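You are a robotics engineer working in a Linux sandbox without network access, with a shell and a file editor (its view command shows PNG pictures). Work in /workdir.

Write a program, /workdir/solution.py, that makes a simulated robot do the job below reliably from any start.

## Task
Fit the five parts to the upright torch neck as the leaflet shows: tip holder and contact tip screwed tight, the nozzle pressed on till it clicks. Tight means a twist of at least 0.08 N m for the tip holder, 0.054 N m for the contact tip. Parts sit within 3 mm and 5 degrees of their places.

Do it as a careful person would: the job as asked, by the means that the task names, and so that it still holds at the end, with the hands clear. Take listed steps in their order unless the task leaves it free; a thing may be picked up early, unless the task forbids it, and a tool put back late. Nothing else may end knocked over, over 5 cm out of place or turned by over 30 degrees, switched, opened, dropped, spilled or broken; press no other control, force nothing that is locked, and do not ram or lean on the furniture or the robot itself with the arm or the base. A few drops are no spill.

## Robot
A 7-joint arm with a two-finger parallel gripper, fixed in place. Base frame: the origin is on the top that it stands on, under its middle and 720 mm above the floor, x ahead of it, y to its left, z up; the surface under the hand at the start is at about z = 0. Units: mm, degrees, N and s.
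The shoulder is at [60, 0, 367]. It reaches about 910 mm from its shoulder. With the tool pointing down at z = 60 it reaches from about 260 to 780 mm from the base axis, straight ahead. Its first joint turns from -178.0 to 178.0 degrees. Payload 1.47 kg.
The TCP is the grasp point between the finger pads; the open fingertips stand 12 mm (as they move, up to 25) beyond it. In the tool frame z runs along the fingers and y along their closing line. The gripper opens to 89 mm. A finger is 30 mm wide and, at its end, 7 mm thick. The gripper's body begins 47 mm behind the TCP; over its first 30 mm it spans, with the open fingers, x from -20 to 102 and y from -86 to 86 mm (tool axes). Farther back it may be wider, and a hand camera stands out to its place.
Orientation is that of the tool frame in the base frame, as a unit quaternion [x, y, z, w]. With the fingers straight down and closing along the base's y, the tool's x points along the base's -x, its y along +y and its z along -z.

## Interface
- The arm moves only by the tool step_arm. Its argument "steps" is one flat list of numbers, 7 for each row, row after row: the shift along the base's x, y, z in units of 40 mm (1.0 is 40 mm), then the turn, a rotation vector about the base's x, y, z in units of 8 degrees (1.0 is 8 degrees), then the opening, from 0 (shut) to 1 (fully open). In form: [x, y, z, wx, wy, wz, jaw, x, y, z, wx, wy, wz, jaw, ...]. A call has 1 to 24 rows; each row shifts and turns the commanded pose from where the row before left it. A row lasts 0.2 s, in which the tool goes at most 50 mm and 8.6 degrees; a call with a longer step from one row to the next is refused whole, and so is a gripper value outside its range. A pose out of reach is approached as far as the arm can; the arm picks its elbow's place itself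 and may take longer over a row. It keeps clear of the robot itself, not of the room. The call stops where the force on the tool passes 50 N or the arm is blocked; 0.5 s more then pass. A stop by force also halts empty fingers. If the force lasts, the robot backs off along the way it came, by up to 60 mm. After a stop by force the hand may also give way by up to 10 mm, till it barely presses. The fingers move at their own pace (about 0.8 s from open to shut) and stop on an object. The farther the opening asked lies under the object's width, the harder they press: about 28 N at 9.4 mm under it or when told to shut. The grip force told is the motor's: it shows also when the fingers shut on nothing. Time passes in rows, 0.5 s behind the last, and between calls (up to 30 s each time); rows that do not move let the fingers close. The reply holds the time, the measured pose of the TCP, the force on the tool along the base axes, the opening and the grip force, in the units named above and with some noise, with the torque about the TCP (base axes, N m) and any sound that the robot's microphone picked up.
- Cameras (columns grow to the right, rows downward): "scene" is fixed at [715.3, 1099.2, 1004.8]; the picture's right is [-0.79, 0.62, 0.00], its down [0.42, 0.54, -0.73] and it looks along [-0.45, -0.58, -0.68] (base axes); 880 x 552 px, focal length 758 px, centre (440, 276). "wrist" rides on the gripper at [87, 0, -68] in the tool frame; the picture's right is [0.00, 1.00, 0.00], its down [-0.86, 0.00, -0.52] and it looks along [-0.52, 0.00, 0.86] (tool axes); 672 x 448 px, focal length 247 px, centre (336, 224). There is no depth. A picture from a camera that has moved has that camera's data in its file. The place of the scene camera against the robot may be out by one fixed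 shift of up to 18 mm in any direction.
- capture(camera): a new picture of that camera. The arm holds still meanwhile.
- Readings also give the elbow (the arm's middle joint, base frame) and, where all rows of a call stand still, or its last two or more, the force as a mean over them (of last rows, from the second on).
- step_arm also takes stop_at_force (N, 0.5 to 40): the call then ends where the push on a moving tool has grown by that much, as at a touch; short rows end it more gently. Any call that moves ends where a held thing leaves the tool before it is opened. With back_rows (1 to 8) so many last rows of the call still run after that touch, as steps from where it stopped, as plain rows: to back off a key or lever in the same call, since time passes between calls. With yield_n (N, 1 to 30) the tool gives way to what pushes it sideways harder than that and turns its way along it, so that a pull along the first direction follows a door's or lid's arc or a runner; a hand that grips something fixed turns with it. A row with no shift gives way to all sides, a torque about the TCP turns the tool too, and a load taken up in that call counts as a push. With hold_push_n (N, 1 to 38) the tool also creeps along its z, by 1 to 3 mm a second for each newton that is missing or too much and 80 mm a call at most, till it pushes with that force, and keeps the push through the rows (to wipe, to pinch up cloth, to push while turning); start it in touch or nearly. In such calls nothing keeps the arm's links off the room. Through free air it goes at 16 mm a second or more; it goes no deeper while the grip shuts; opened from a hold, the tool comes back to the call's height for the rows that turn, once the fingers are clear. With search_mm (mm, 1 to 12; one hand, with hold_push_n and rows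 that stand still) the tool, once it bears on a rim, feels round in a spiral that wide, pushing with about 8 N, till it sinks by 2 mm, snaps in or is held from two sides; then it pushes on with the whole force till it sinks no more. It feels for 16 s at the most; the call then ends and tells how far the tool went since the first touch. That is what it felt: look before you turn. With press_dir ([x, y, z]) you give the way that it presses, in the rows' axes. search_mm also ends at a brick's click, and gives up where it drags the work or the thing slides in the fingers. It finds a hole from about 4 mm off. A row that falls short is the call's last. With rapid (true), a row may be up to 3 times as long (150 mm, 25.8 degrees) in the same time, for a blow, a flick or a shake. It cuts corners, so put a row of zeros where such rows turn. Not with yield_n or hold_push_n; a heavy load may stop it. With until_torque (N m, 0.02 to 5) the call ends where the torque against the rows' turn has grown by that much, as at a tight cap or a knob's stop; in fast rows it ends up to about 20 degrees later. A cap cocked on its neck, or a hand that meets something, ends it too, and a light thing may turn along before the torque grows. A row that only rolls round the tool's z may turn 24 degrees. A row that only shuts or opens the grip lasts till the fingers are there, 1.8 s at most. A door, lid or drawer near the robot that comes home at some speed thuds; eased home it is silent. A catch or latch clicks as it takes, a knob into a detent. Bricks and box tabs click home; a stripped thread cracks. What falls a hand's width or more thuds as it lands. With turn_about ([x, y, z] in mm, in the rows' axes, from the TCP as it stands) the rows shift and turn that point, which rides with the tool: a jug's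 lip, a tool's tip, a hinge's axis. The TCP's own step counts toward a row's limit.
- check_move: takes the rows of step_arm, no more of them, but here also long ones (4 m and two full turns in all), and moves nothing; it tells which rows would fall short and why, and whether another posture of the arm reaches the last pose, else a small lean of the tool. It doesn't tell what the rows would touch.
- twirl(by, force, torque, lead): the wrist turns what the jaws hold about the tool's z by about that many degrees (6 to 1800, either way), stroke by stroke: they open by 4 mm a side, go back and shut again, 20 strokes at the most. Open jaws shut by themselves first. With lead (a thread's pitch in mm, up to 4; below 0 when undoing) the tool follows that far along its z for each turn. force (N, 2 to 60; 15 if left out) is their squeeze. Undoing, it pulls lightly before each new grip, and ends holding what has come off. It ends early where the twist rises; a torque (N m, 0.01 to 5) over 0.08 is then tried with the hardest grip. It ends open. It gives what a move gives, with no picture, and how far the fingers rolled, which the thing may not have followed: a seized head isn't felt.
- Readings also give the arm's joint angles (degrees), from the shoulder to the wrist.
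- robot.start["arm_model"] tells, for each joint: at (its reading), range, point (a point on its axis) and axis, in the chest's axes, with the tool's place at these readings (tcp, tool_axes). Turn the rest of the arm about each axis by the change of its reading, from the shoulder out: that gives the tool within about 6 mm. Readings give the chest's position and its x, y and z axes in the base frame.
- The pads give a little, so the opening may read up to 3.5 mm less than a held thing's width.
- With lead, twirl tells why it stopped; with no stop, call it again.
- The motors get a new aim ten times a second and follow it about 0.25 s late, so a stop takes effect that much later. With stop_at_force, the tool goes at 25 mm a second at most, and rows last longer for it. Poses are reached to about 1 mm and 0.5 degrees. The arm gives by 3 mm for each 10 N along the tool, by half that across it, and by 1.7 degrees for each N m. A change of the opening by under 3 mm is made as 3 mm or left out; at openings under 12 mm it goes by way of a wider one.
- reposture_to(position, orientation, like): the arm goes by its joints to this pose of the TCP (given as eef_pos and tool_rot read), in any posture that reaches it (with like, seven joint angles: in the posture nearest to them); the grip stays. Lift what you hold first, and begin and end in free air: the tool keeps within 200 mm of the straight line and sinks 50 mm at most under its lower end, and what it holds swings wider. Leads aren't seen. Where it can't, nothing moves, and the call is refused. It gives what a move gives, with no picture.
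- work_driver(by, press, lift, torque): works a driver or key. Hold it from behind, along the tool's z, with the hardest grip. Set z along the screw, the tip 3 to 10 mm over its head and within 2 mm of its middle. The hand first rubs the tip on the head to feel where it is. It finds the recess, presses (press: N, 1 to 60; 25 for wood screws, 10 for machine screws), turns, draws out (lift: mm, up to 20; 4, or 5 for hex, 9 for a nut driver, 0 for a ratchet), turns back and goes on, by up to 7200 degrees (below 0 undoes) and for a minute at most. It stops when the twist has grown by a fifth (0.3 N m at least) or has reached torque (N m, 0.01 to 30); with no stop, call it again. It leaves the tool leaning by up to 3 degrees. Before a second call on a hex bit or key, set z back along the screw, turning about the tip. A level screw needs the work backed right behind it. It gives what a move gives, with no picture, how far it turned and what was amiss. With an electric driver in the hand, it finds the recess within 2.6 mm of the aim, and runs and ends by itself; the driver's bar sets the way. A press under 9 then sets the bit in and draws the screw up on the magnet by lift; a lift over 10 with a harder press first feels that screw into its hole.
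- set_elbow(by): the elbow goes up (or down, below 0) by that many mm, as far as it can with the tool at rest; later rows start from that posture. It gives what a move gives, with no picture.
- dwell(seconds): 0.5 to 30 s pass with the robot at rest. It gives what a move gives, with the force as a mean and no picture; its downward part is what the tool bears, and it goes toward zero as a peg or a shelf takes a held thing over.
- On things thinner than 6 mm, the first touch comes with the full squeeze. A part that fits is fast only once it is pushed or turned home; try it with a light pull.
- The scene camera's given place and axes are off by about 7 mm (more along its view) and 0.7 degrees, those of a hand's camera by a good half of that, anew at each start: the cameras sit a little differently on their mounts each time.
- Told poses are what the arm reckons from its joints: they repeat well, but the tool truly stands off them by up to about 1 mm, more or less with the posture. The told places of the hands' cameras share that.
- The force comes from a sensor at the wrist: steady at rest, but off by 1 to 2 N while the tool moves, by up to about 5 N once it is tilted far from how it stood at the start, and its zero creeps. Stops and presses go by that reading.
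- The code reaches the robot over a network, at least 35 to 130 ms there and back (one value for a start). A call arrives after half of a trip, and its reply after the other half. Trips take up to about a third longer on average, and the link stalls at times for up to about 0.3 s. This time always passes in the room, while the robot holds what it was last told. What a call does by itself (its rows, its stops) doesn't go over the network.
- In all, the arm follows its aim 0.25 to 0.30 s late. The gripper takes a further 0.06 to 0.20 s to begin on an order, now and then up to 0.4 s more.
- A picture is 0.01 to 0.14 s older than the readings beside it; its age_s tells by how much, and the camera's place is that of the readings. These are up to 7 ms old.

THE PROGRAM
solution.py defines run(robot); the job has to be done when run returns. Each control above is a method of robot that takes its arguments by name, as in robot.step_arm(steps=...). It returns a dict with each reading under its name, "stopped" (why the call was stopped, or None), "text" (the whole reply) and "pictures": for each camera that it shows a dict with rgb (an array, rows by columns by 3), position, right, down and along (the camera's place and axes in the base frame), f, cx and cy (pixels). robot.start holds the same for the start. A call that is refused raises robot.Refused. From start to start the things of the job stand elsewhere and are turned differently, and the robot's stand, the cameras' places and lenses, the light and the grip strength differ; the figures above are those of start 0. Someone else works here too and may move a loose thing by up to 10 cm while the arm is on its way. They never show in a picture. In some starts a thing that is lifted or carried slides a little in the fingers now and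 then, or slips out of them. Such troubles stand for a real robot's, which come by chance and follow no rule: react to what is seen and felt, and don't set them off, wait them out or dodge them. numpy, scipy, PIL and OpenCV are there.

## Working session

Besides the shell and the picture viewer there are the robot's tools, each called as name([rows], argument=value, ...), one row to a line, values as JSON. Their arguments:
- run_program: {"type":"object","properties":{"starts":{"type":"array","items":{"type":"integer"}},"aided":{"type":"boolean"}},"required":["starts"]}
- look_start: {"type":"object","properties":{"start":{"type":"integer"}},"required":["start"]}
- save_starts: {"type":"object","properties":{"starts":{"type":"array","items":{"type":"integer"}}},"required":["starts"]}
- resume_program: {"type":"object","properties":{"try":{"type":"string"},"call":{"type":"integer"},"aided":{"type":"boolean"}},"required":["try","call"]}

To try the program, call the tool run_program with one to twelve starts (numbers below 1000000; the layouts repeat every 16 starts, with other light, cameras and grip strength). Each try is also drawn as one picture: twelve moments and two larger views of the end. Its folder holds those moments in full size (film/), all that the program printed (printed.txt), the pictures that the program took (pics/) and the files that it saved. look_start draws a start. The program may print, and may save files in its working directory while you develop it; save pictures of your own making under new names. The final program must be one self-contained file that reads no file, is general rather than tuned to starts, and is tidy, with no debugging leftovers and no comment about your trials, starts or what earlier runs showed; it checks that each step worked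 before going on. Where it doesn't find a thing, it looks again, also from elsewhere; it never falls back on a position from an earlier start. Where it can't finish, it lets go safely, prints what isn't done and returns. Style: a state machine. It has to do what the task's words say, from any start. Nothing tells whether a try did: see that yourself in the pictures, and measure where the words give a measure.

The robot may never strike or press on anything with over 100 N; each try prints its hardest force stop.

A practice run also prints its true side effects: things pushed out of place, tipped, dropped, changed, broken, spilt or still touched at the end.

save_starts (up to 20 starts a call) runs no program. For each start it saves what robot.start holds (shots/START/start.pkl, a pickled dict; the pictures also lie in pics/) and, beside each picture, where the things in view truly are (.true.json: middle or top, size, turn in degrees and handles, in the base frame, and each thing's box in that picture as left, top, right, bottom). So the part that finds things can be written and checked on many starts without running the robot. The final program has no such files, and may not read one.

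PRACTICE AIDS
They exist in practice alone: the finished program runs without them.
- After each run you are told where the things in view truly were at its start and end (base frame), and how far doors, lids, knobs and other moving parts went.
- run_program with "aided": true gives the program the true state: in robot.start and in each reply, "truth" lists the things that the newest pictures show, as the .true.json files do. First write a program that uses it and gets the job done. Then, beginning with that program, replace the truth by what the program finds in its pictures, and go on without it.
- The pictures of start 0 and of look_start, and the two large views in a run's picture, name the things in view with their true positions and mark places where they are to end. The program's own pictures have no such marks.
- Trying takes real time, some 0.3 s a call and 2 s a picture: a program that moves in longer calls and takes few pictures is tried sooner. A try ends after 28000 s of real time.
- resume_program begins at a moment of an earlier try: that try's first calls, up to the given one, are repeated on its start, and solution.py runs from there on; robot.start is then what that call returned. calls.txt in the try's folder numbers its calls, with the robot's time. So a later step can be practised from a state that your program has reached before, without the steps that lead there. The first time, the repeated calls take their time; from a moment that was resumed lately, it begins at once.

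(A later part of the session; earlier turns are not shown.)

```bash
cd /workdir && cat dev/src/5_job.py
```

```text
# ---------------------------------------------------------------- the job

class Job:
    """The state machine: each state does one step, checks it and returns the next state."""
    LOOK_OPENING = 60.0
    SETBACKS_PER_PART = 16
    MOVES_PER_PART = 20
    SEARCHES_IN_A_ROW = 6
    SPIRAL_WIDTHS = (3.0, 5.0, 7.0)             # for each attempt to feel a part onto the torch
    PRESS_FORCES = (10, 33, 33, 44, 44, 44)     # the most for each push on the nozzle

    def __init__(self, robot):
        self.robot = robot
        self.arm, self.room = Arm(robot), Room()
        self.planner = Planner(self.arm, self.room)
        self.mount, self.offset = np.zeros(6), np.zeros(3)
        self.calibrated = self.at_torch = False
        self.to_fit = list(PARTS)
        self.setbacks = self.moves = self.searches = self.misses = 0
        self.pose = self.held = self.held_width = None
        self.leads = []

    @property
    def part(self):
        return self.to_fit[0]

    def run(self):
        """Steps through the states. A refused move, or a picture that defeats the fitting, is a setback too."""
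        state = self.find_torch
        while state:
            try:
                state = state()
            except (Setback, self.robot.Refused, ValueError, cv2.error) as setback:
                if state in (self.give_up, self.finish):
                    print(f"The hand could not be taken clear: {setback}")
                    return
                print(f"{self.part.name}: {setback}")
                self.setbacks += 1
                if isinstance(setback, Snag):
                    self.planner.shunned.append(self.planner.last_posture)
                state = self.recover if self.setbacks <= self.SETBACKS_PER_PART else self.give_up

    # ------------------------------------------------------------ looking

    def look(self):
        """A wrist picture in which the hand is masked."""
        view = View(self.robot.capture(camera="wrist")["pictures"]["wrist"])
        view.correct(self.mount, self.offset)
        view.hide([self.arm.position + box_points(box, 100) @ self.arm.rotation.T
                   for box in finger_boxes(self.arm.width) + [PALM]])
        return view

    def look_at_bench(self):
        view = self.look()
        view.hide(self.room.fixed_solids() + self.room.torch_solids())
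        self.room.carve(view)
        return view

    def tour(self, centre, height, back, twist=0):
        """Takes the camera to four sides of a place in turn."""
        self.arm.jaws(self.LOOK_OPENING)
        toward = heading_of(SHOULDER - centre)
        for offset in np.array([-135, -45, 45, 135]) * (1 if self.arm.joints[6] > 0 else -1) + twist:
            heading = toward + offset
            options = [(up / 20, at_height(centre, height + up) - back * level(heading), tool(heading))
                       for up in (0, 50, 100)]
            reach = self.planner.choose(options, self.LOOK_OPENING, approach=0, need=22)
            if reach:
                self.planner.travel(reach)
                yield self.look()

    def viewpoint(self, pose, earlier):
        """A reach from which the camera has a close, free view of the pose, unlike that in the earlier views."""
        options = []
        for heading, height, ahead in itertools.product(range(0, 360, 20), (0, 40, 90, 160), (0, 45, 90, -40)):
            position = at_height(pose.centre, max(80, 2 * pose.centre[2] + 45) + height) + ahead * level(heading)
            options.append((height / 10 + abs(ahead) / 15, position, tool(heading)))
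        cameras = np.array([position + rotation @ CAMERA_PLACE for _, position, rotation in options])
        sight = self.room.distance(np.linspace(cameras, pose.centre + 0.35 * (cameras - pose.centre), 8)).min(0)
        extras = np.maximum(25 - sight, 0)
        for view in earlier:
            apart = np.degrees(np.arccos(unit(cameras - pose.centre) @ unit(view.place - pose.centre)))
            extras += np.maximum(38 - apart, 0) * (1.0 if view is earlier[-1] else 0.3)
        options = [(cost + extra, *rest) for (cost, *rest), extra in zip(options, extras)]
        return self.planner.choose(options, self.LOOK_OPENING, approach=0, need=15)

    # ------------------------------------------------------------ states: getting to know the place

    def find_torch(self):
        for way in (None, 0, 55, -55):
            if way is not None:
                position = at_height(SHOULDER + 450 * level(way), 380)
                reach = self.planner.choose([(0, position, tool(way + 180))], FULL_OPENING, approach=0, need=20)
                if reach is None:
                    continue
                self.planner.travel(reach)
            for camera in ("scene", "wrist"):
                score, place = spot_neck(View(self.robot.capture(camera=camera)["pictures"][camera]))
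                if score > 0.5:
                    self.room.neck = place
                    return self.measure_room
        raise Setback("the torch neck is not to be seen")

    def measure_room(self):
        room, twist = self.room, (0, 20, -20)[self.setbacks % 3]
        high = list(self.tour(room.neck, 335, 60, twist))
        places = [place for score, place in map(spot_neck, high) if score > 0.4]
        if len(places) < 2:
            raise Setback("the torch neck is not where it seemed to be")
        room.neck = np.median(places, 0)
        self.place_furniture(high, [])
        low, offsets = [], []
        for view in self.tour(room.neck, 165, 0, twist):
            low.append(view)
            offsets.append(view.told_place - self.arm.position - self.arm.rotation @ CAMERA_PLACE)
        if len(low) < 4:
            raise Setback("the torch neck cannot be seen from all sides")
        self.offset = np.mean(offsets, 0) * [1, 1, 0]
        self.mount = calibrate(high + low, room.neck, self.offset)
        _, neck = match(low, NECK, [NECK.standing(room.neck, NECK.home)], 10)
        neck, misfit = refine(low, NECK, neck, [[3, 0, 0, 0, 0, 0], [0, 3, 0, 0, 0, 0], [0, 0, 1, 0, 0, 0]])
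        if misfit > 0.7:
            raise Setback("the torch neck's outline does not fit")
        room.neck = at_height(neck.centre, 0)
        self.place_furniture(high, low)
        self.calibrated = True
        return self.search

    def place_furniture(self, high, low):
        leaflet = fit_leaflet(high, self.room.neck)
        if leaflet is None:
            raise Setback("the leaflet is not to be seen")
        self.room.furnish(fit_plate(high + low, self.room.neck), leaflet)

    def search(self):
        """Maps the bench afresh and lists where the part may be; each failure widens the search."""
        room = self.room
        if self.searches == self.SEARCHES_IN_A_ROW:
            return self.give_up
        room.filled = None
        views = list(self.tour(room.neck, 250, 50, twist=(0, 25, -25)[self.searches % 3]))
        if self.searches > 1:
            way = heading_of(room.neck - SHOULDER) + (90, -90, 0, 180)[(self.searches - 2) % 4]
            views += self.tour(room.neck + 170 * level(way), 300, 0)
        room.forget_loose_things()
        for view in views:
            view.hide(room.fixed_solids() + room.torch_solids())
            view.hide_expanses()
            room.carve(view)
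        self.searches += 1
        self.leads = [pose for score, pose in room.candidates(self.part, views)[:self.searches] if score > 0.35]
        return self.inspect

    def inspect(self):
        """Looks closely at the next lead from two sides, or more if need be, to learn just how the part lies."""
        if not self.leads:
            print(f"{self.part.name}: not found")
            return self.search
        pose, views = self.leads.pop(0), []
        self.arm.jaws(self.LOOK_OPENING)
        while len(views) < 4:
            reach = self.viewpoint(pose, views)
            if reach is None:
                break
            self.planner.travel(reach)
            views.append(self.look_at_bench())
            score, pose, sureness = self.room.identify(views[-3:], self.part, pose.centre, 25)
            if score < 0.45:
                break
            if len(views) > 1 and score > 0.65 - 0.03 * len(views) and (sureness >= 1 or len(views) == 4):
                self.pose, self.leads, self.searches = pose, [], 0
                self.room.leave_out(self.part, pose)
                return self.take
        return self.inspect

    # ------------------------------------------------------------ states: getting the part upright in the hand

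    def take(self):
        """Takes the part to fit it if it stands, else to stand it up, else to move it to where there is room."""
        part, pose, planner = self.part, self.pose, self.planner
        self.moves += 1
        if self.moves > self.MOVES_PER_PART:
            return self.give_up
        if self.misses >= 2:
            return self.shove
        width, floor = 2 * part.radius, self.room.perch_height(part, pose)
        if self.room.on_bench(part, pose):
            grasps = top_grasps(part, pose) if pose.upright else roll_over_grasps(part, pose)
            approach = 70 if part is NOZZLE and not pose.lying else 45
            for play in (18, 12):
                reach = planner.choose(grasps, width + play, approach, need=3, limit=25)
                if reach:
                    self.grasp(reach, width)
                    return self.carry_to_torch if pose.upright else self.roll_over
        for play, need in ((16, 4), (12, 2.5), (7, 1.5), (7, 0)):
            ways = [(any_grasps(part, pose, width + play, floor), width)]
            if pose.lying:
                ways.append((end_grasps(part, pose, floor), part.length))
            for grasps, span in ways:
                reach = planner.choose(grasps, span + play, approach=50, need=need, limit=np.inf if need < 2 else 20)
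                if reach:
                    self.grasp(reach, span)
                    return self.move_aside
        return self.shove

    def shove(self):
        """Pushes a part that cannot be taken where it lies out into the open, with the shut fingers."""
        arm, part, pose, planner = self.arm, self.part, self.pose, self.planner
        self.misses = 0
        long, short = (self.room.ways_out(part, pose, length) for length in (48, 22))
        for stroke, limit in [(stroke, 25) for stroke in long] + [(stroke, np.inf) for stroke in long + short]:
            options = pushes(part, pose, unit(stroke), self.room.perch_height(part, pose))
            reach = planner.choose(options, 0, 50, need=1.5, limit=limit, onward=np.linspace(stroke / 3, stroke, 3))
            if reach:
                break
        else:
            planner.barred = []
            raise Setback("there is no way to get at it")
        planner.barred.append(reach)
        arm.jaws(0.0)
        planner.travel(reach)
        if arm.lower(reach.position[2] + 12, step=2.5) or arm.lower(reach.position[2], step=0.8):
            if arm.position[2] > reach.position[2] + 1.5:
                raise Snag("the fingers met something on the way down")
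            arm.rise(1)
        arm.rows(arm.aim + stroke, step=2.5, stop_at_force=6.0)
        arm.line(arm.position - 2 * unit(stroke))
        arm.rise(reach.approach)
        self.leads = [Pose(pose.centre + stroke, pose.axis)]
        return self.inspect

    def grasp(self, reach, span):
        """Takes a last look from over the part, goes down to it, shuts the fingers and lifts it."""
        arm, part, room = self.arm, self.part, self.room
        self.planner.travel(reach)
        arm.jaws(reach.opening)
        views, was = [self.look_at_bench()], self.pose
        turns = (0, -4, 4, -8, 8) if was.lying else (0,)
        score, pose = match(views, part, [Pose(was.centre, turn(angle * UP) @ was.axis) for angle in turns], 14)
        if score < 0.4:
            raise Setback("it is no longer where it was")
        pose, _ = room.fit(views, part, pose)
        swivel = turn((heading_of(pose.axis) - heading_of(was.axis)) * was.lying * UP)
        position = at_height(pose.centre + swivel @ (reach.position - was.centre), reach.position[2])
        rotation = swivel @ reach.rotation
        before, after = self.planner.hand_gaps(np.array([reach.position, position]),
                                               np.array([reach.rotation, rotation]), reach.opening)
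        if after < min(0.5, before - 1.5):
            raise Setback("it has shifted toward something else")

        self.misses += 1
        self.planner.barred.append(reach)
        arm.line(position + reach.approach * UP, rotation)
        blocked = arm.lower(position[2] + 7, step=2.5) or arm.lower(position[2] - 2 * pose.lying, step=0.8)
        if blocked and arm.position[2] > position[2] + 2.5:
            raise Snag("the fingers met something on the way down")
        if blocked:
            arm.rise(0.5 + fingertip(span) - fingertip(reach.opening))
        if not self.shut_on(span):
            raise Snag(f"the fingers shut to {arm.width} mm, which is not its width")
        self.misses, self.planner.barred = 0, []
        self.hold(pose)
        arm.rise(reach.approach)
        self.check_grip()

    def shut_on(self, span):
        self.arm.jaws(0.0)
        return -3.5 < self.arm.width - span < 2

    def hold(self, pose):
        self.held, self.held_width = in_hand(pose, self.arm.position, self.arm.rotation), self.arm.width
        self.planner.load = self.held_points()

    def held_points(self):
        return np.concatenate(self.part.solids(self.held, 8))

    def empty_hand(self):
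        self.held, self.planner.load = None, np.empty((0, 3))

    def check_grip(self):
        if not self.arm.gripping:
            raise Setback("it slipped out of the fingers")
        if abs(self.arm.width - self.held_width) > Arm.WIDTH_PLAY:
            raise Setback("it has shifted in the fingers")

    def free_places(self):
        """Places on the bench with room round them, and a cost for each."""
        room = self.room
        inland = cv2.distanceTransform(room.bench_area().view(np.uint8), cv2.DIST_L2, 5)[::14, ::14] * room.CELL
        places = room.cells[::14, ::14][inland > 70]
        gaps, headroom = room.distance(places + 3 * UP), room.distance(places + 160 * UP)
        out = np.linalg.norm((places - SHOULDER)[:, :2], axis=1)
        costs = (np.linalg.norm((places - self.arm.position)[:, :2], axis=1) / 60 + np.maximum(75 - gaps, 0) / 5
                 + np.maximum(130 - headroom, 0) / 10 + np.maximum(220 - inland[inland > 70], 0) / 15
                 + np.maximum(abs(out - 490) - 70, 0) / 15)
        fit = (gaps > 30) & (out > 330) & (out < 680)
        return list(zip(costs[fit], places[fit]))

    def resting_position(self, place, rotation):
        """Where the TCP is when the held part, its middle over the place, touches the bench."""
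        return at_height(place - rotation @ self.held.centre, -(self.held_points() @ rotation[2]).min())

    def roll_over(self):
        options = []
        for cost, place in self.free_places():
            toward = round(heading_of(SHOULDER - place))
            for offset in (-45, 45, -60, 60, -30, 30):
                rotation = tool(toward + offset, ROLL_OVER_TILTS[1])
                options.append((cost, self.resting_position(place, rotation), rotation))
        return self.set_down(options)

    def move_aside(self):
        """Sets the part down flat or on end, much as it was taken, but turned so that it is easy to roll over."""
        axis = self.arm.aim_rotation @ self.held.axis
        square = unit(axis * ([1, 1, 0] if abs(axis[2]) < 0.7 else UP))
        options, levelled = [], turn(np.degrees(np.cross(axis, square))) @ self.arm.aim_rotation
        for cost, place in self.free_places():
            for angle in range(0, 360, 30):
                rotation = turn(angle * UP) @ levelled
                facing = (rotation @ self.held.axis) @ unit((place - SHOULDER) * [1, 1, 0])
                options.append((cost + 4 * (1 - facing), self.resting_position(place, rotation), rotation))
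        return self.set_down(options)

    def set_down(self, options):
        """Takes the part to the best of these places and lowers it till it bears, however it sits in the fingers."""
        arm = self.arm
        approach = 45 + (self.held_points() @ arm.rotation[2]).min() - (self.planner.load @ arm.rotation[2]).min()
        reach = self.planner.choose(options, min(arm.width + 16, FULL_OPENING), approach, need=6)
        if reach is None:
            raise Setback("there is no place to set it down")
        self.planner.travel(reach)
        self.check_grip()
        if not (arm.lower(reach.position[2] + 8, step=2.5) or arm.lower(reach.position[2] - 25, step=0.6)):
            raise Setback("it did not meet the bench")
        self.leads = [in_room(self.held, reach.position, arm.rotation)]
        self.let_go(max(reach.opening, min(2 * self.part.radius + 16, arm.width + 24)))
        arm.rise(45 + self.part.length / 2)
        return self.inspect

    def let_go(self, opening):
        self.arm.jaws(opening)
        self.empty_hand()

    # ------------------------------------------------------------ states: fitting the part

    def over_torch(self, rotation, height):
        """The TCP's position that puts the held part's lower end on the torch's axis at this height."""
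        return at_height(self.room.neck, height) - rotation @ self.lower_end()

    def lower_end(self):
        return self.held.centre - self.part.length / 2 * self.held.axis

    def end_height(self):
        return (self.arm.position + self.arm.rotation @ self.lower_end())[2]

    def go_over_torch(self, position_for):
        toward = round(heading_of(SHOULDER - self.room.neck))
        rotations = [(abs(offset) / 30, tool(toward + offset)) for offset in range(-90, 91, 30)]
        options = [(cost, position_for(rotation), rotation) for cost, rotation in rotations]
        reach = self.planner.choose(options, 2 * self.part.radius, approach=15, need=3)
        if reach is None:
            raise Setback("the hand cannot get over the torch")
        self.planner.travel(reach)
        if self.arm.lower(reach.position[2], step=3):
            raise Setback("the torch was met higher up than it should be")

    def look_at_hold(self, slides):
        """Sees how far the part has slid in the fingers; tells whether it could be made out."""
        pose = measure_slide(self.look(), self.part, in_room(self.held, self.arm.position, self.arm.rotation), slides)
        if pose:
            self.hold(pose)
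        return pose is not None

    def carry_to_torch(self):
        self.at_torch = True
        self.go_over_torch(lambda rotation: self.over_torch(rotation, self.room.torch_top + 14))
        return self.slip_on

    def slip_on(self):
        """Lowers the part onto the torch, feeling for the way in where it meets a rim."""
        arm, part = self.arm, self.part
        rotation, clear = tool(arm.heading), self.room.torch_top + 14
        for width in self.SPIRAL_WIDTHS:
            arm.line(at_height(arm.aim, self.over_torch(rotation, clear)[2]))
            self.check_grip()
            self.look_at_hold(range(-6, 7, 2))
            arm.line(self.over_torch(rotation, clear - 2), rotation)
            arm.lower(self.over_torch(rotation, part.rim + 3)[2], step=2.5)
            goal = part.entered if part is NOZZLE else part.seat + min(5, 0.4 * (part.rim - part.seat))
            last_height = np.inf
            while True:
                arm.lower(self.over_torch(rotation, part.seat - 7)[2], step=0.8)
                self.check_grip()
                height = self.end_height()
                if height < goal:
                    return self.fasten
                if height > last_height - 1.5:
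                    break
                arm.feel_for_hole(width)
                goal, last_height = part.entered if part.pitch else goal, height
        raise Setback("it does not go onto the torch")

    def fasten(self):
        return self.screw if self.part.pitch else self.press if self.part is NOZZLE else self.release

    def back_off(self):
        """Opens the fingers and lifts them clear of the part on the torch."""
        top = max(self.room.torch_top, self.part.seat + self.part.length)
        self.let_go(2 * self.part.radius + 16)
        self.arm.line(at_height(self.arm.aim, top + fingertip(0) + 14))
        self.arm.line(at_height(self.room.neck, top + fingertip(0) + 14))

    def seen_in_place(self):
        """Whether the part, which only has to rest on the torch, is seen there from above."""
        part = self.part
        self.arm.jaws(self.LOOK_OPENING)
        view, pose = self.look(), part.standing(self.room.neck, part.home)
        side = np.concatenate([part.circle(pose, height, part.radius) for height in np.linspace(*part.grip, 7)[1:-1]])
        facing = unit((side - pose.centre) * [1, 1, 0]) @ unit((view.place - pose.centre) * [1, 1, 0]) > 0.6
        return view.share("white" if part is RING else part.colour, side[facing]) > 0.6

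    def release(self):
        self.back_off()
        if not self.seen_in_place():
            raise Setback("it is not to be seen in its place")
        return self.next_part

    def screw(self):
        """Starts the thread, centres the hand on the torch, and turns on until the part is tight."""
        arm, part = self.arm, self.part
        self.empty_hand()
        goal, enough, twist = 1.55 * part.twist, 1.25 * part.twist, 0.0
        arm.twirl(by=150, force=20, torque=goal, lead=part.pitch)
        arm.line(at_height(self.room.neck, part.seat + part.hold - 0.5), tool(arm.heading))
        for _ in range(4):
            if arm.twirl(by=1440, force=20, torque=goal, lead=part.pitch):
                twist = arm.tighten(goal)
            if twist >= enough:
                break
        self.back_off()
        if twist < enough:
            raise Setback(f"it did not come tight ({twist:.3f} N m)")
        print(f"{part.name}: tightened with {twist:.3f} N m")
        return self.check_height

    def press(self):
        """Pushes the nozzle on till it clicks, with the palm on its top; grips at right angles set it straight."""
        arm, part, neck = self.arm, self.part, self.room.neck
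        self.empty_hand()
        home = part.home + part.length - PALM_DEPTH
        headings = (arm.heading + 90 * np.sign(arm.joints[6] + 0.01), arm.heading)
        arm.line(at_height(neck, arm.aim[2]), tool(arm.heading))
        arm.lower(arm.aim[2] - 25, step=0.8)
        for heading, limit in zip(itertools.cycle(headings), self.PRESS_FORCES):
            was_home = arm.clicked
            arm.jaws(2 * part.radius + 10)
            arm.line(at_height(neck, arm.aim[2] + 2), tool(heading))
            arm.lower(home - 3, step=1.2)
            if not self.shut_on(2 * part.radius) or arm.position[2] > home + part.entered - part.home:
                raise Setback("it is not on the torch")
            arm.push(neck, 8 if was_home else limit, home - 4)
            if was_home:
                break
        self.back_off()
        if not arm.clicked:
            raise Setback("it did not click")
        return self.check_height

    def check_height(self):
        """Feels for the top of the fastened part with the shut fingers."""
        arm, top = self.arm, self.part.home + self.part.length
        arm.jaws(0.0)
        arm.lower(top + fingertip(0) - 5, step=0.8)
        proud = arm.position[2] - fingertip(0) - top
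        arm.rise(15)
        if abs(proud) > 2.3:
            raise Setback(f"it sits {proud:.1f} mm off its place")
        return self.next_part

    def next_part(self):
        part = self.to_fit.pop(0)
        print(f"{part.name}: fitted")
        self.room.torch_top = max(self.room.torch_top, part.home + part.length)
        self.setbacks = self.moves = self.searches = 0
        self.at_torch = self.arm.clicked = False
        return self.search if self.to_fit else self.finish

    # ------------------------------------------------------------ states: trouble and the end

    def recover(self):
        """Gets the hand into free air, then puts down what it holds or goes after the part again."""
        arm, part = self.arm, self.part
        arm.rows(arm.position, rest=2)
        near_torch = self.calibrated and np.linalg.norm((arm.position - self.room.neck)[:2]) < 40
        try_torch, self.at_torch = near_torch and self.at_torch, False
        if arm.gripping and (self.held is None or try_torch and part is NOZZLE and self.end_height() < part.entered):
            arm.jaws(min(arm.width + 12, FULL_OPENING))
        if not self.calibrated:
            return self.find_torch
        sag = 0.0
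        if arm.gripping:
            sag = 0.75 * part.length if abs(arm.width - self.held_width) > Arm.WIDTH_PLAY else 10.0
            self.planner.load = np.r_[self.held_points(), self.held_points() - sag * arm.rotation[2]]
            self.held_width = arm.width
        else:
            self.empty_hand()
        arm.rows(at_height(arm.aim, max(arm.aim[2], (part.clear if near_torch else 90) + sag)))
        return self.move_aside if self.held else self.retake if try_torch else self.search

    def retake(self):
        """Feels whether the part is on the torch after all, and if so goes on from there."""
        arm, part = self.arm, self.part
        self.go_over_torch(lambda _: at_height(self.room.neck, part.clear))
        if part.seat == part.home and self.seen_in_place():
            return self.next_part
        arm.jaws(2 * part.radius + 24)
        lowest = part.home + part.length - PALM_DEPTH - 2 if part is NOZZLE else part.seat + part.hold
        if arm.lower(lowest, step=2.0) != (part is NOZZLE) or not self.shut_on(2 * part.radius):
            self.back_off()
            return self.search
        self.at_torch = True
        if part is NOZZLE:
            self.hold(part.standing(self.room.neck, arm.position[2] + PALM_DEPTH - part.length))
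        else:
            self.hold(part.standing(self.room.neck, part.seat))
            if not self.look_at_hold(np.arange(part.home - 2, part.rim + 6, 2) - part.seat):
                self.hold(part.standing(self.room.neck, part.rim))
        seated = self.end_height() < (part.entered if part is NOZZLE else part.seat + 1.2)
        return self.fasten if seated else self.slip_on

    def give_up(self):
        """Tells what is left, and sets down what is held, clear of the torch."""
        arm = self.arm
        print("Not done: " + ", ".join(part.name for part in self.to_fit))
        if arm.gripping:
            if np.linalg.norm((arm.position - self.room.neck)[:2]) < 110:
                arm.rows(at_height(arm.aim, max(arm.aim[2], self.part.clear)))
                arm.rows(at_height(self.room.neck - 130 * self.room.wall[0], arm.aim[2]))
            with contextlib.suppress(Setback):
                arm.lower(10, step=2.5)
            self.let_go(min(arm.width + 16, FULL_OPENING))
        return self.finish

    def finish(self):
        self.arm.rows(at_height(self.arm.aim, max(self.arm.aim[2], 300)))
        if not self.to_fit:
            print("All five parts are fitted.")


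def run(robot):
    Job(robot).run()
```

run_program(starts=[32,33,34,35,36,37,38,39], aided=false)

```text
start 32: the program ran to its end; ended at 1013 s after 528 calls; force stops 0; side effects: none; picture: runs/044_start32/film.png
truly, at the start (base frame, mm): insulating ring middle [119.0, 285.0, 6.0], turned 78.0 degrees; gas diffuser middle [245.0, 523.0, 10.0], turned -129.0 degrees; tip holder middle [49.0, 442.0, 8.0], turned 113.0 degrees; contact tip middle [25.0, 532.0, 6.0], turned 116.0 degrees; gas nozzle middle [72.0, 557.0, 14.0], turned -28.0 degrees
truly, at the end (base frame, mm): insulating ring middle [152.0, 415.0, 91.0], turned 100.0 degrees; contact tip middle [152.0, 415.0, 149.0], turned -36.0 degrees; gas nozzle middle [152.0, 415.0, 133.0], turned -148.0 degrees; leaflet middle [-219.0, 374.0, 133.0], turned 80.0 degrees
gas nozzle: it slipped out of the fingers
All five parts are fitted.

start 33: the program ran to its end; ended at 919 s after 465 calls; force stops 0; side effects: none; picture: runs/044_start33/film.png
truly, at the start (base frame, mm): insulating ring middle [280.0, 227.0, 6.0], turned 76.0 degrees; gas diffuser middle [568.0, 196.0, 10.0], turned -104.0 degrees; tip holder middle [224.0, 77.0, 8.0], turned 23.0 degrees; contact tip middle [312.0, 100.0, 6.0], turned 56.0 degrees; gas nozzle middle [633.0, 248.0, 14.0], turned -33.0 degrees
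truly, at the end (base frame, mm): insulating ring middle [437.0, 150.0, 91.0], turned 69.0 degrees; contact tip middle [436.0, 151.0, 149.0], turned -102.0 degrees; gas nozzle middle [436.0, 151.0, 133.0], turned -102.0 degrees; leaflet middle [211.0, 416.0, 133.0], turned 45.0 degrees
insulating ring: it is no longer where it was
All five parts are fitted.

start 34: the program ran to its end; ended at 799 s after 408 calls; force stops 1, the hardest at 50 N; side effects: none; picture: runs/044_start34/film.png
truly, at the start (base frame, mm): insulating ring middle [324.0, 426.0, 6.0], turned 178.0 degrees; gas diffuser middle [560.0, 482.0, 10.0], turned 160.0 degrees; tip holder middle [423.0, 108.0, 8.0], turned 13.0 degrees; contact tip middle [225.0, 354.0, 6.0], turned -88.0 degrees; gas nozzle middle [663.0, 266.0, 14.0], turned -44.0 degrees
truly, at the end (base frame, mm): insulating ring middle [435.0, 252.0, 91.0], turned 154.0 degrees; contact tip middle [435.0, 252.0, 149.0], turned -87.0 degrees; gas nozzle middle [435.0, 252.0, 133.0], turned 92.0 degrees; leaflet middle [504.0, -54.0, 133.0], turned -176.0 degrees
All five parts are fitted.

start 35: the program ran to its end; ended at 1491 s after 813 calls; force stops 0; side effects: none; picture: runs/044_start35/film.png
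truly, at the start (base frame, mm): insulating ring middle [649.0, 401.0, 6.0], turned -54.0 degrees; gas diffuser middle [382.0, 276.0, 10.0], turned 26.0 degrees; tip holder middle [438.0, 20.0, 8.0], turned 71.0 degrees; contact tip middle [368.0, 136.0, 6.0], turned -20.0 degrees; gas nozzle middle [639.0, 159.0, 14.0], turned 162.0 degrees
truly, at the end (base frame, mm): insulating ring middle [483.0, 203.0, 91.0], turned -62.0 degrees; contact tip middle [483.0, 203.0, 149.0], turned -7.0 degrees; gas nozzle middle [483.0, 203.0, 133.0], turned -49.0 degrees; leaflet middle [680.0, -43.0, 133.0], turned -139.0 degrees
tip holder: it slipped out of the fingers
tip holder: it slipped out of the fingers
tip holder: it slipped out of the fingers
tip holder: it slipped out of the fingers
contact tip: it slipped out of the fingers
contact tip: it slipped out of the fingers
gas nozzle: it slipped out of the fingers
gas nozzle: the fingers shut to 75.2 mm, which is not its width
gas nozzle: the fingers shut to 75.2 mm, which is not its width
gas nozzle: the fingers shut to 75.2 mm, which is not its width
gas nozzle: it has shifted toward something else
All five parts are fitted.

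start 36: the program ran to its end; ended at 935 s after 470 calls; force stops 0; side effects: none; picture: runs/044_start36/film.png
truly, at the start (base frame, mm): insulating ring middle [526.0, 98.0, 6.0], turned -125.0 degrees; gas diffuser middle [386.0, 174.0, 10.0], turned 36.0 degrees; tip holder middle [406.0, 269.0, 8.0], turned -115.0 degrees; contact tip middle [394.0, 15.0, 6.0], turned -156.0 degrees; gas nozzle middle [636.0, 323.0, 14.0], turned -7.0 degrees; leaflet middle [687.0, -56.0, 133.0], turned -148.0 degrees
truly, at the end (base frame, mm): insulating ring middle [483.0, 203.0, 91.0], turned -110.0 degrees; contact tip middle [483.0, 203.0, 149.0], turned -108.0 degrees; gas nozzle middle [483.0, 203.0, 133.0], turned 158.0 degrees; leaflet middle [687.0, -56.0, 133.0], turned -148.0 degrees
tip holder: not found
All five parts are fitted.

start 37: the program ran to its end; ended at 888 s after 452 calls; force stops 1, the hardest at 50 N; side effects: none; picture: runs/044_start37/film.png
truly, at the start (base frame, mm): insulating ring middle [521.0, -462.0, 6.0], turned -129.0 degrees; gas diffuser middle [297.0, -309.0, 10.0], turned 176.0 degrees; tip holder middle [459.0, -147.0, 8.0], turned 30.0 degrees; contact tip middle [341.0, -173.0, 6.0], turned -122.0 degrees; gas nozzle middle [437.0, -413.0, 14.0], turned -148.0 degrees; leaflet middle [186.0, -496.0, 133.0], turned 144.0 degrees
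truly, at the end (base frame, mm): insulating ring middle [416.0, -271.0, 91.0], turned -121.0 degrees; contact tip middle [415.0, -271.0, 149.0], turned 93.0 degrees; gas nozzle middle [415.0, -271.0, 133.0], turned -158.0 degrees; leaflet middle [186.0, -496.0, 133.0], turned 144.0 degrees
contact tip: it slipped out of the fingers
All five parts are fitted.

start 38: the program ran to its end; ended at 893 s after 469 calls; force stops 0; side effects: none; picture: runs/044_start38/film.png
truly, at the start (base frame, mm): insulating ring middle [449.0, -168.0, 6.0], turned -41.0 degrees; gas diffuser middle [362.0, -380.0, 10.0], turned 163.0 degrees; tip holder middle [496.0, -336.0, 8.0], turned 23.0 degrees; contact tip middle [396.0, -331.0, 8.0], turned -91.0 degrees; gas nozzle middle [278.0, -279.0, 14.0], turned -94.0 degrees; leaflet middle [182.0, -491.0, 133.0], turned 128.0 degrees
truly, at the end (base frame, mm): insulating ring middle [415.0, -270.0, 91.0], turned -55.0 degrees; contact tip middle [415.0, -271.0, 149.0], turned 120.0 degrees; gas nozzle middle [415.0, -271.0, 133.0], turned -154.0 degrees; leaflet middle [182.0, -491.0, 133.0], turned 128.0 degrees
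tip holder: it slipped out of the fingers
All five parts are fitted.

start 39: the program ran to its end; ended at 1086 s after 566 calls; force stops 0; side effects: none; picture: runs/044_start39/film.png
truly, at the start (base frame, mm): insulating ring middle [206.0, 305.0, 6.0], turned 151.0 degrees; gas diffuser middle [264.0, 287.0, 10.0], turned -88.0 degrees; tip holder middle [294.0, 545.0, 8.0], turned 72.0 degrees; contact tip middle [332.0, 673.0, 6.0], turned -101.0 degrees; gas nozzle middle [311.0, 604.0, 14.0], turned 168.0 degrees; leaflet middle [-29.0, 510.0, 133.0], turned 105.0 degrees
truly, at the end (base frame, mm): insulating ring middle [202.0, 415.0, 91.0], turned 151.0 degrees; contact tip middle [202.0, 415.0, 149.0], turned -49.0 degrees; gas nozzle middle [202.0, 415.0, 133.0], turned -40.0 degrees; leaflet middle [-29.0, 510.0, 133.0], turned 105.0 degrees
tip holder: it slipped out of the fingers
tip holder: it slipped out of the fingers
tip holder: it slipped out of the fingers
All five parts are fitted.
```

```bash
cd /workdir && cat runs/044_start35/printed.txt; ls runs/044_start35; sed -n 1,120p dev/src/1_base.py
```

```text
tip holder: it slipped out of the fingers
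tip holder: it slipped out of the fingers
tip holder: it slipped out of the fingers
tip holder: it slipped out of the fingers
contact tip: it slipped out of the fingers
contact tip: it slipped out of the fingers
gas nozzle: it slipped out of the fingers
gas nozzle: the fingers shut to 75.2 mm, which is not its width
gas nozzle: the fingers shut to 75.2 mm, which is not its width
gas nozzle: the fingers shut to 75.2 mm, which is not its width
gas nozzle: it has shifted toward something else
All five parts are fitted.
calls.txt
debug.txt
film
film.png
log.pkl
pics
printed.txt
solution.py
"""Builds up a welding torch's head: ring, tip holder, diffuser, contact tip and nozzle.

Lengths are in mm, angles in degrees, forces in N and twists in N m, all in the base frame.
"""
import contextlib
import functools
import itertools
from typing import NamedTuple

import cv2
import numpy as np
from scipy.optimize import least_squares
from scipy.spatial.transform import Rotation

UP = np.array([0.0, 0.0, 1.0])


class Setback(Exception):
    """A step did not go as planned; the job may go on after a fresh look."""


class Snag(Setback):
    """A setback that may come from how the arm went about it, so that another way is to be preferred."""


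# ---------------------------------------------------------------- geometry

def level(heading):
    """The level unit vector with this heading."""
    return np.array([np.cos(np.radians(heading)), np.sin(np.radians(heading)), 0.0])


def heading_of(vector):
    return float(np.degrees(np.arctan2(vector[1], vector[0])))


def at_height(point, z):
    return np.array([point[0], point[1], z], float)


def turn(rotvec):
    return Rotation.from_rotvec(rotvec, degrees=True).as_matrix()


def unit(vectors):
    return vectors / (np.linalg.norm(vectors, axis=-1, keepdims=True) + 1e-9)


def across(axis):
    """Two unit vectors square to the axis; the first one is level."""
    first = unit(np.cross(UP, axis)) if abs(axis[2]) < 0.999 else unit(np.cross([0, 1.0, 0], axis))
    return first, np.cross(axis, first)


@functools.lru_cache(maxsize=4096)
def tool(heading, tilt=0.0, roll=0.0):
    """Fingers down, the camera looking toward `heading`; `tilt` raises the camera."""
    return turn([0, 0, heading]) @ turn([roll, 0, 0]) @ turn([0, 180 + tilt, 0])


def box_points(box, spacing):
    """Points on the faces of the box (x0, x1, y0, y1, z0, z1)."""
    ticks = [np.linspace(a, b, int(np.ceil((b - a) / spacing)) + 1) for a, b in zip(box[::2], box[1::2])]
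    points = np.array(list(itertools.product(*ticks)))
    return points[((points == box[::2]) | (points == box[1::2])).any(1)]


def box_distance(points, box):
    gaps = np.maximum(np.array(box[::2]) - points, points - np.array(box[1::2]))
    return np.linalg.norm(np.maximum(gaps, 0), axis=-1) + np.minimum(gaps.max(-1), 0)


def post_distance(points, centre, radius, top):
    side = np.hypot(points[..., 0] - centre[0], points[..., 1] - centre[1]) - radius
    above = points[..., 2] - top
    return np.hypot(np.maximum(side, 0), np.maximum(above, 0)) + np.minimum(np.maximum(side, above), 0)


# ---------------------------------------------------------------- the parts

class Pose(NamedTuple):
    """A round thing's middle, and its axis from the end that goes down to the end that goes up."""
    centre: np.ndarray
    axis: np.ndarray

    @property
    def lying(self):
        return abs(self.axis[2]) < 0.7

    @property
    def upright(self):
        return self.axis[2] >= 0.7

    def reversed(self):
        return Pose(self.centre, -self.axis)


class Part(NamedTuple):
    name: str
    colour: str
    pieces: tuple           # convex stretches of the outline, as (height, radius) pairs
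    bore: float = 0.0       # radius of the hole that one can see through
    two_way: bool = False   # either end may go down
    mirrors: bool = False   # when it stands, its side takes on the bench's colour
    grip: tuple = (0, 0)    # the stretch that the pads can hold
    hold: float = 0.0       # the TCP over the lower end, when held from above
    rim: float = 0.0        # height at which the lower end meets the torch when it is off centre
    seat: float = 0.0       # height at which the lower end comes to rest
    home: float = 0.0       # height of the lower end when it is fitted
    pitch: float = 0.0      # of its thread
    twist: float = 0.0      # the least at which it counts as tight

    @property
    def length(self):
        return self.pieces[-1][-1][0]

    @property
    def radius(self):
        return max(radius for piece in self.pieces for _, radius in piece)
```

View /workdir/runs/044_start35/film.png

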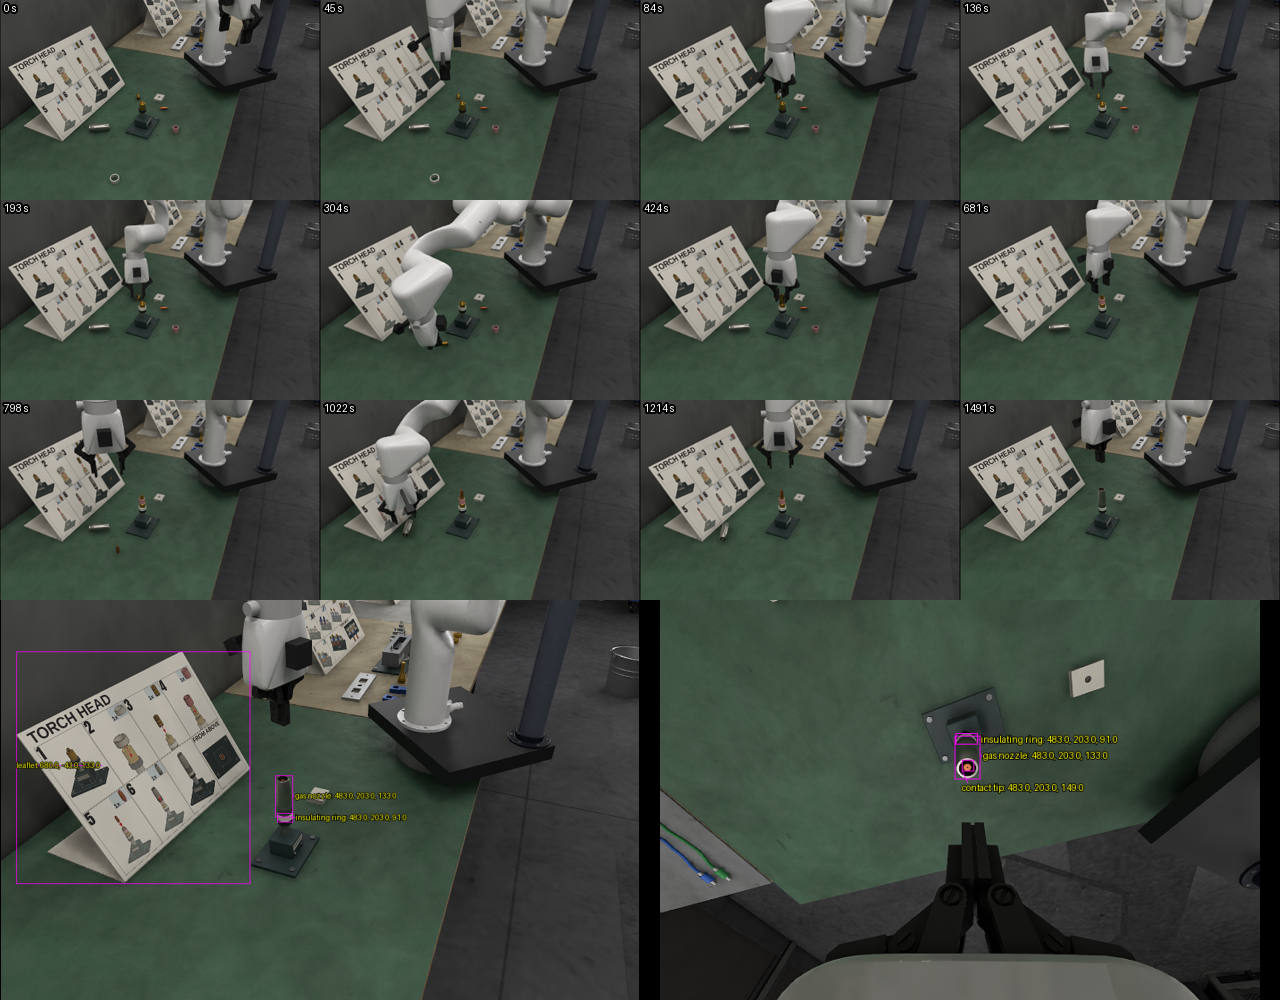

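```bash
cd /workdir && sed -n 120,200p dev/src/1_base.py; grep -n "nozzle" runs/044_start35/debug.txt | tail -70 | cut -c1-220
```

```text
    @property
    def entered(self):
        """Height under which the lower end has surely found its way onto the torch."""
        return self.rim - min(0.3 * (self.rim - self.seat), 4)

    @property
    def clear(self):
        """Height of the TCP at which the fingers are clear of the part even if it rests on the rim."""
        return self.rim + self.length + 35

    def standing(self, place, floor=0.0):
        return Pose(at_height(place, floor + self.length / 2), UP)

    def circle(self, pose, height, radius, count=36):
        first, second = across(pose.axis)
        angles = np.linspace(0, 2 * np.pi, count, endpoint=False)[:, None]
        middle = pose.centre + (height - self.length / 2) * pose.axis
        return middle + radius * (np.cos(angles) * first + np.sin(angles) * second)

    def solids(self, pose, count=36):
        """One cloud of points for each convex piece."""
        return [np.concatenate([self.circle(pose, *ring, count) for ring in piece]) for piece in self.pieces]


RING = Part("insulating ring", "grey", (((0, 14), (12, 14)),), bore=11.3, two_way=True,
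            grip=(0, 12), hold=27, rim=111, seat=85, home=85)
HOLDER = Part("tip holder", "brass", (((0, 7.2), (0.8, 7.9), (28, 7.9)),), bore=4,
              grip=(0, 28), hold=33, rim=120, seat=115.5, home=111, pitch=1.5, twist=0.08)
DIFFUSER = Part("gas diffuser", "pink", (((0, 11), (20, 11)),), bore=8.5, two_way=True,
                grip=(0, 20), hold=28, rim=139, seat=111, home=111)
TIP = Part("contact tip", "copper", (((0, 3.1), (0.6, 3.6), (7, 3.6)), ((6.2, 5.9), (24.5, 5.9), (33, 3.8))),
           grip=(6.2, 24.5), hold=35, rim=139, seat=136.5, home=132.8, pitch=1.25, twist=0.054)
NOZZLE = Part("gas nozzle", "grey", (((0, 13), (1, 14), (44, 14), (72, 11)),), bore=9, mirrors=True,
              grip=(0, 44), hold=42, rim=131, seat=105, home=97)
PARTS = (RING, HOLDER, DIFFUSER, TIP, NOZZLE)

NECK = Part("torch neck", "brass", (((0, 10.8), (25, 10.8), (26, 9.9)), ((25, 4.5), (34, 4.5), (35, 3.6))),
            home=85)
PLATE_TOP = 8.0
PLATE = (-60, 60, -45, 45, -10, PLATE_TOP)
BOLT_PLACE, BOLT_RADIUS, BOLT_TOP = (48, 33), 5.5, 12      # one in each corner of the plate
PEDESTAL = (-26, 26, -27, 27, 0, 43)
PEDESTAL_SCREWS = (-19, 19, -31, 31, 0, 21)
PLATFORM = (-140, 137, -118, 222, 66, 101)
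LEAFLET_HALF_WIDTH, LEAFLET_FOOT, LEAFLET_RIDGE, LEAFLET_HEIGHT = 210, 96, -47, 265


# ---------------------------------------------------------------- the robot's shape

LINKS = np.array([[60, 0, 367], [60, 0, 367], [60, 0, 660], [112.5, 0, 660],
                  [35, 0, 1002.5], [35, 0, 1002.5], [-41, 0, 1099.5], [-41, 0, 1249.3]])
SHOULDER = LINKS[0]
LOWEST = np.array([-170, -110, -170, 5, -168, -85, -166.0])
HIGHEST = np.array([170, 112, 170, 160, 168, 170, 166.0])
WRIST_FLIP = 163.0
FULL_OPENING = 89.0
PAD_HALF_WIDTH = 15.0
CAMERA_PLACE = np.array([87.0, 0.0, -68.0])
CAMERA_BODY = (68, 102, -18, 18, -90, -47)
PALM_DEPTH = 46.5
PALM = (-21, 21, -55, 55, -90, -PALM_DEPTH)
HAND_BACK = (-38, 38, -50, 50, -150, -90)
HAND_COLLAR = (-56, -56, -24, 24, -96, -80)


def forward(joints):
    """Places and frames of the seven joints and of the tool, for rows of joint angles."""
    angles = np.radians(joints)
    frame, place = np.tile(np.eye(3), (len(angles), 1, 1)), np.tile(SHOULDER, (len(angles), 1))
    places, frames = np.empty((len(angles), 8, 3)), np.empty((len(angles), 8, 3, 3))
    for j in range(7):
        cos, sin = np.cos(angles[:, j, None]), np.sin(angles[:, j, None])
        a, b = (2, 0) if j % 2 else (0, 1)
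        frame[:, :, a], frame[:, :, b] = (cos * frame[:, :, a] + sin * frame[:, :, b],
                                          cos * frame[:, :, b] - sin * frame[:, :, a])
        places[:, j], frames[:, j] = place, frame
        place = place + frame @ (LINKS[j + 1] - LINKS[j])
    places[:, 7], frames[:, 7] = place, frame * [-1, -1, 1]
    return places, frames

835:== search gas nozzle held None truth None
854:== inspect gas nozzle held None truth None
870:== take gas nozzle held None truth None
882:== roll_over gas nozzle held P([ 5.83  0.   13.35] az-0.0 el-18.1) truth None
887:gas nozzle: it slipped out of the fingers
888:== recover gas nozzle held P([ 5.83  0.   13.35] az-0.0 el-18.1) truth None
891:== search gas nozzle held None truth None
911:== inspect gas nozzle held None truth None
927:== take gas nozzle held None truth None
943:gas nozzle: the fingers shut to 75.2 mm, which is not its width
944:== recover gas nozzle held None truth None
948:== search gas nozzle held None truth None
968:== inspect gas nozzle held None truth None
984:== take gas nozzle held None truth None
1000:gas nozzle: the fingers shut to 75.2 mm, which is not its width
1001:== recover gas nozzle held None truth None
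1005:== search gas nozzle held None truth None
1025:== inspect gas nozzle held None truth None
1040:== take gas nozzle held None truth None
1041:== shove gas nozzle held None truth None
1082:== inspect gas nozzle held None truth None
1098:== take gas nozzle held None truth None
1112:gas nozzle: the fingers shut to 75.2 mm, which is not its width
1113:== recover gas nozzle held None truth None
1117:== search gas nozzle held None truth None
1137:== inspect gas nozzle held None truth None
1152:== take gas nozzle held None truth None
1165:gas nozzle: it has shifted toward something else
1166:== recover gas nozzle held None truth None
1169:== search gas nozzle held None truth None
1189:== inspect gas nozzle held None truth None
1204:== take gas nozzle held None truth None
1222:== move_aside gas nozzle held P([-13.94   0.    15.02] az-0.0 el14.9) truth None
1235:== inspect gas nozzle held None truth None
1251:== take gas nozzle held None truth None
1263:== roll_over gas nozzle held P([10.36  0.   11.88] az-0.0 el-18.0) truth None
1275:== inspect gas nozzle held None truth None
1291:== take gas nozzle held None truth None
1304:== carry_to_torch gas nozzle held P([0.1 0.  6.1] az180.0 el-89.9) truth None
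1310:== slip_on gas nozzle held P([0.1 0.  6.1] az180.0 el-89.9) truth None
1327:== press gas nozzle held P([0.1  0.   6.21] az180.0 el-89.9) truth None
1364:== check_height gas nozzle held None truth None
1370:== next_part gas nozzle held None truth None
1371:gas nozzle: fitted
```

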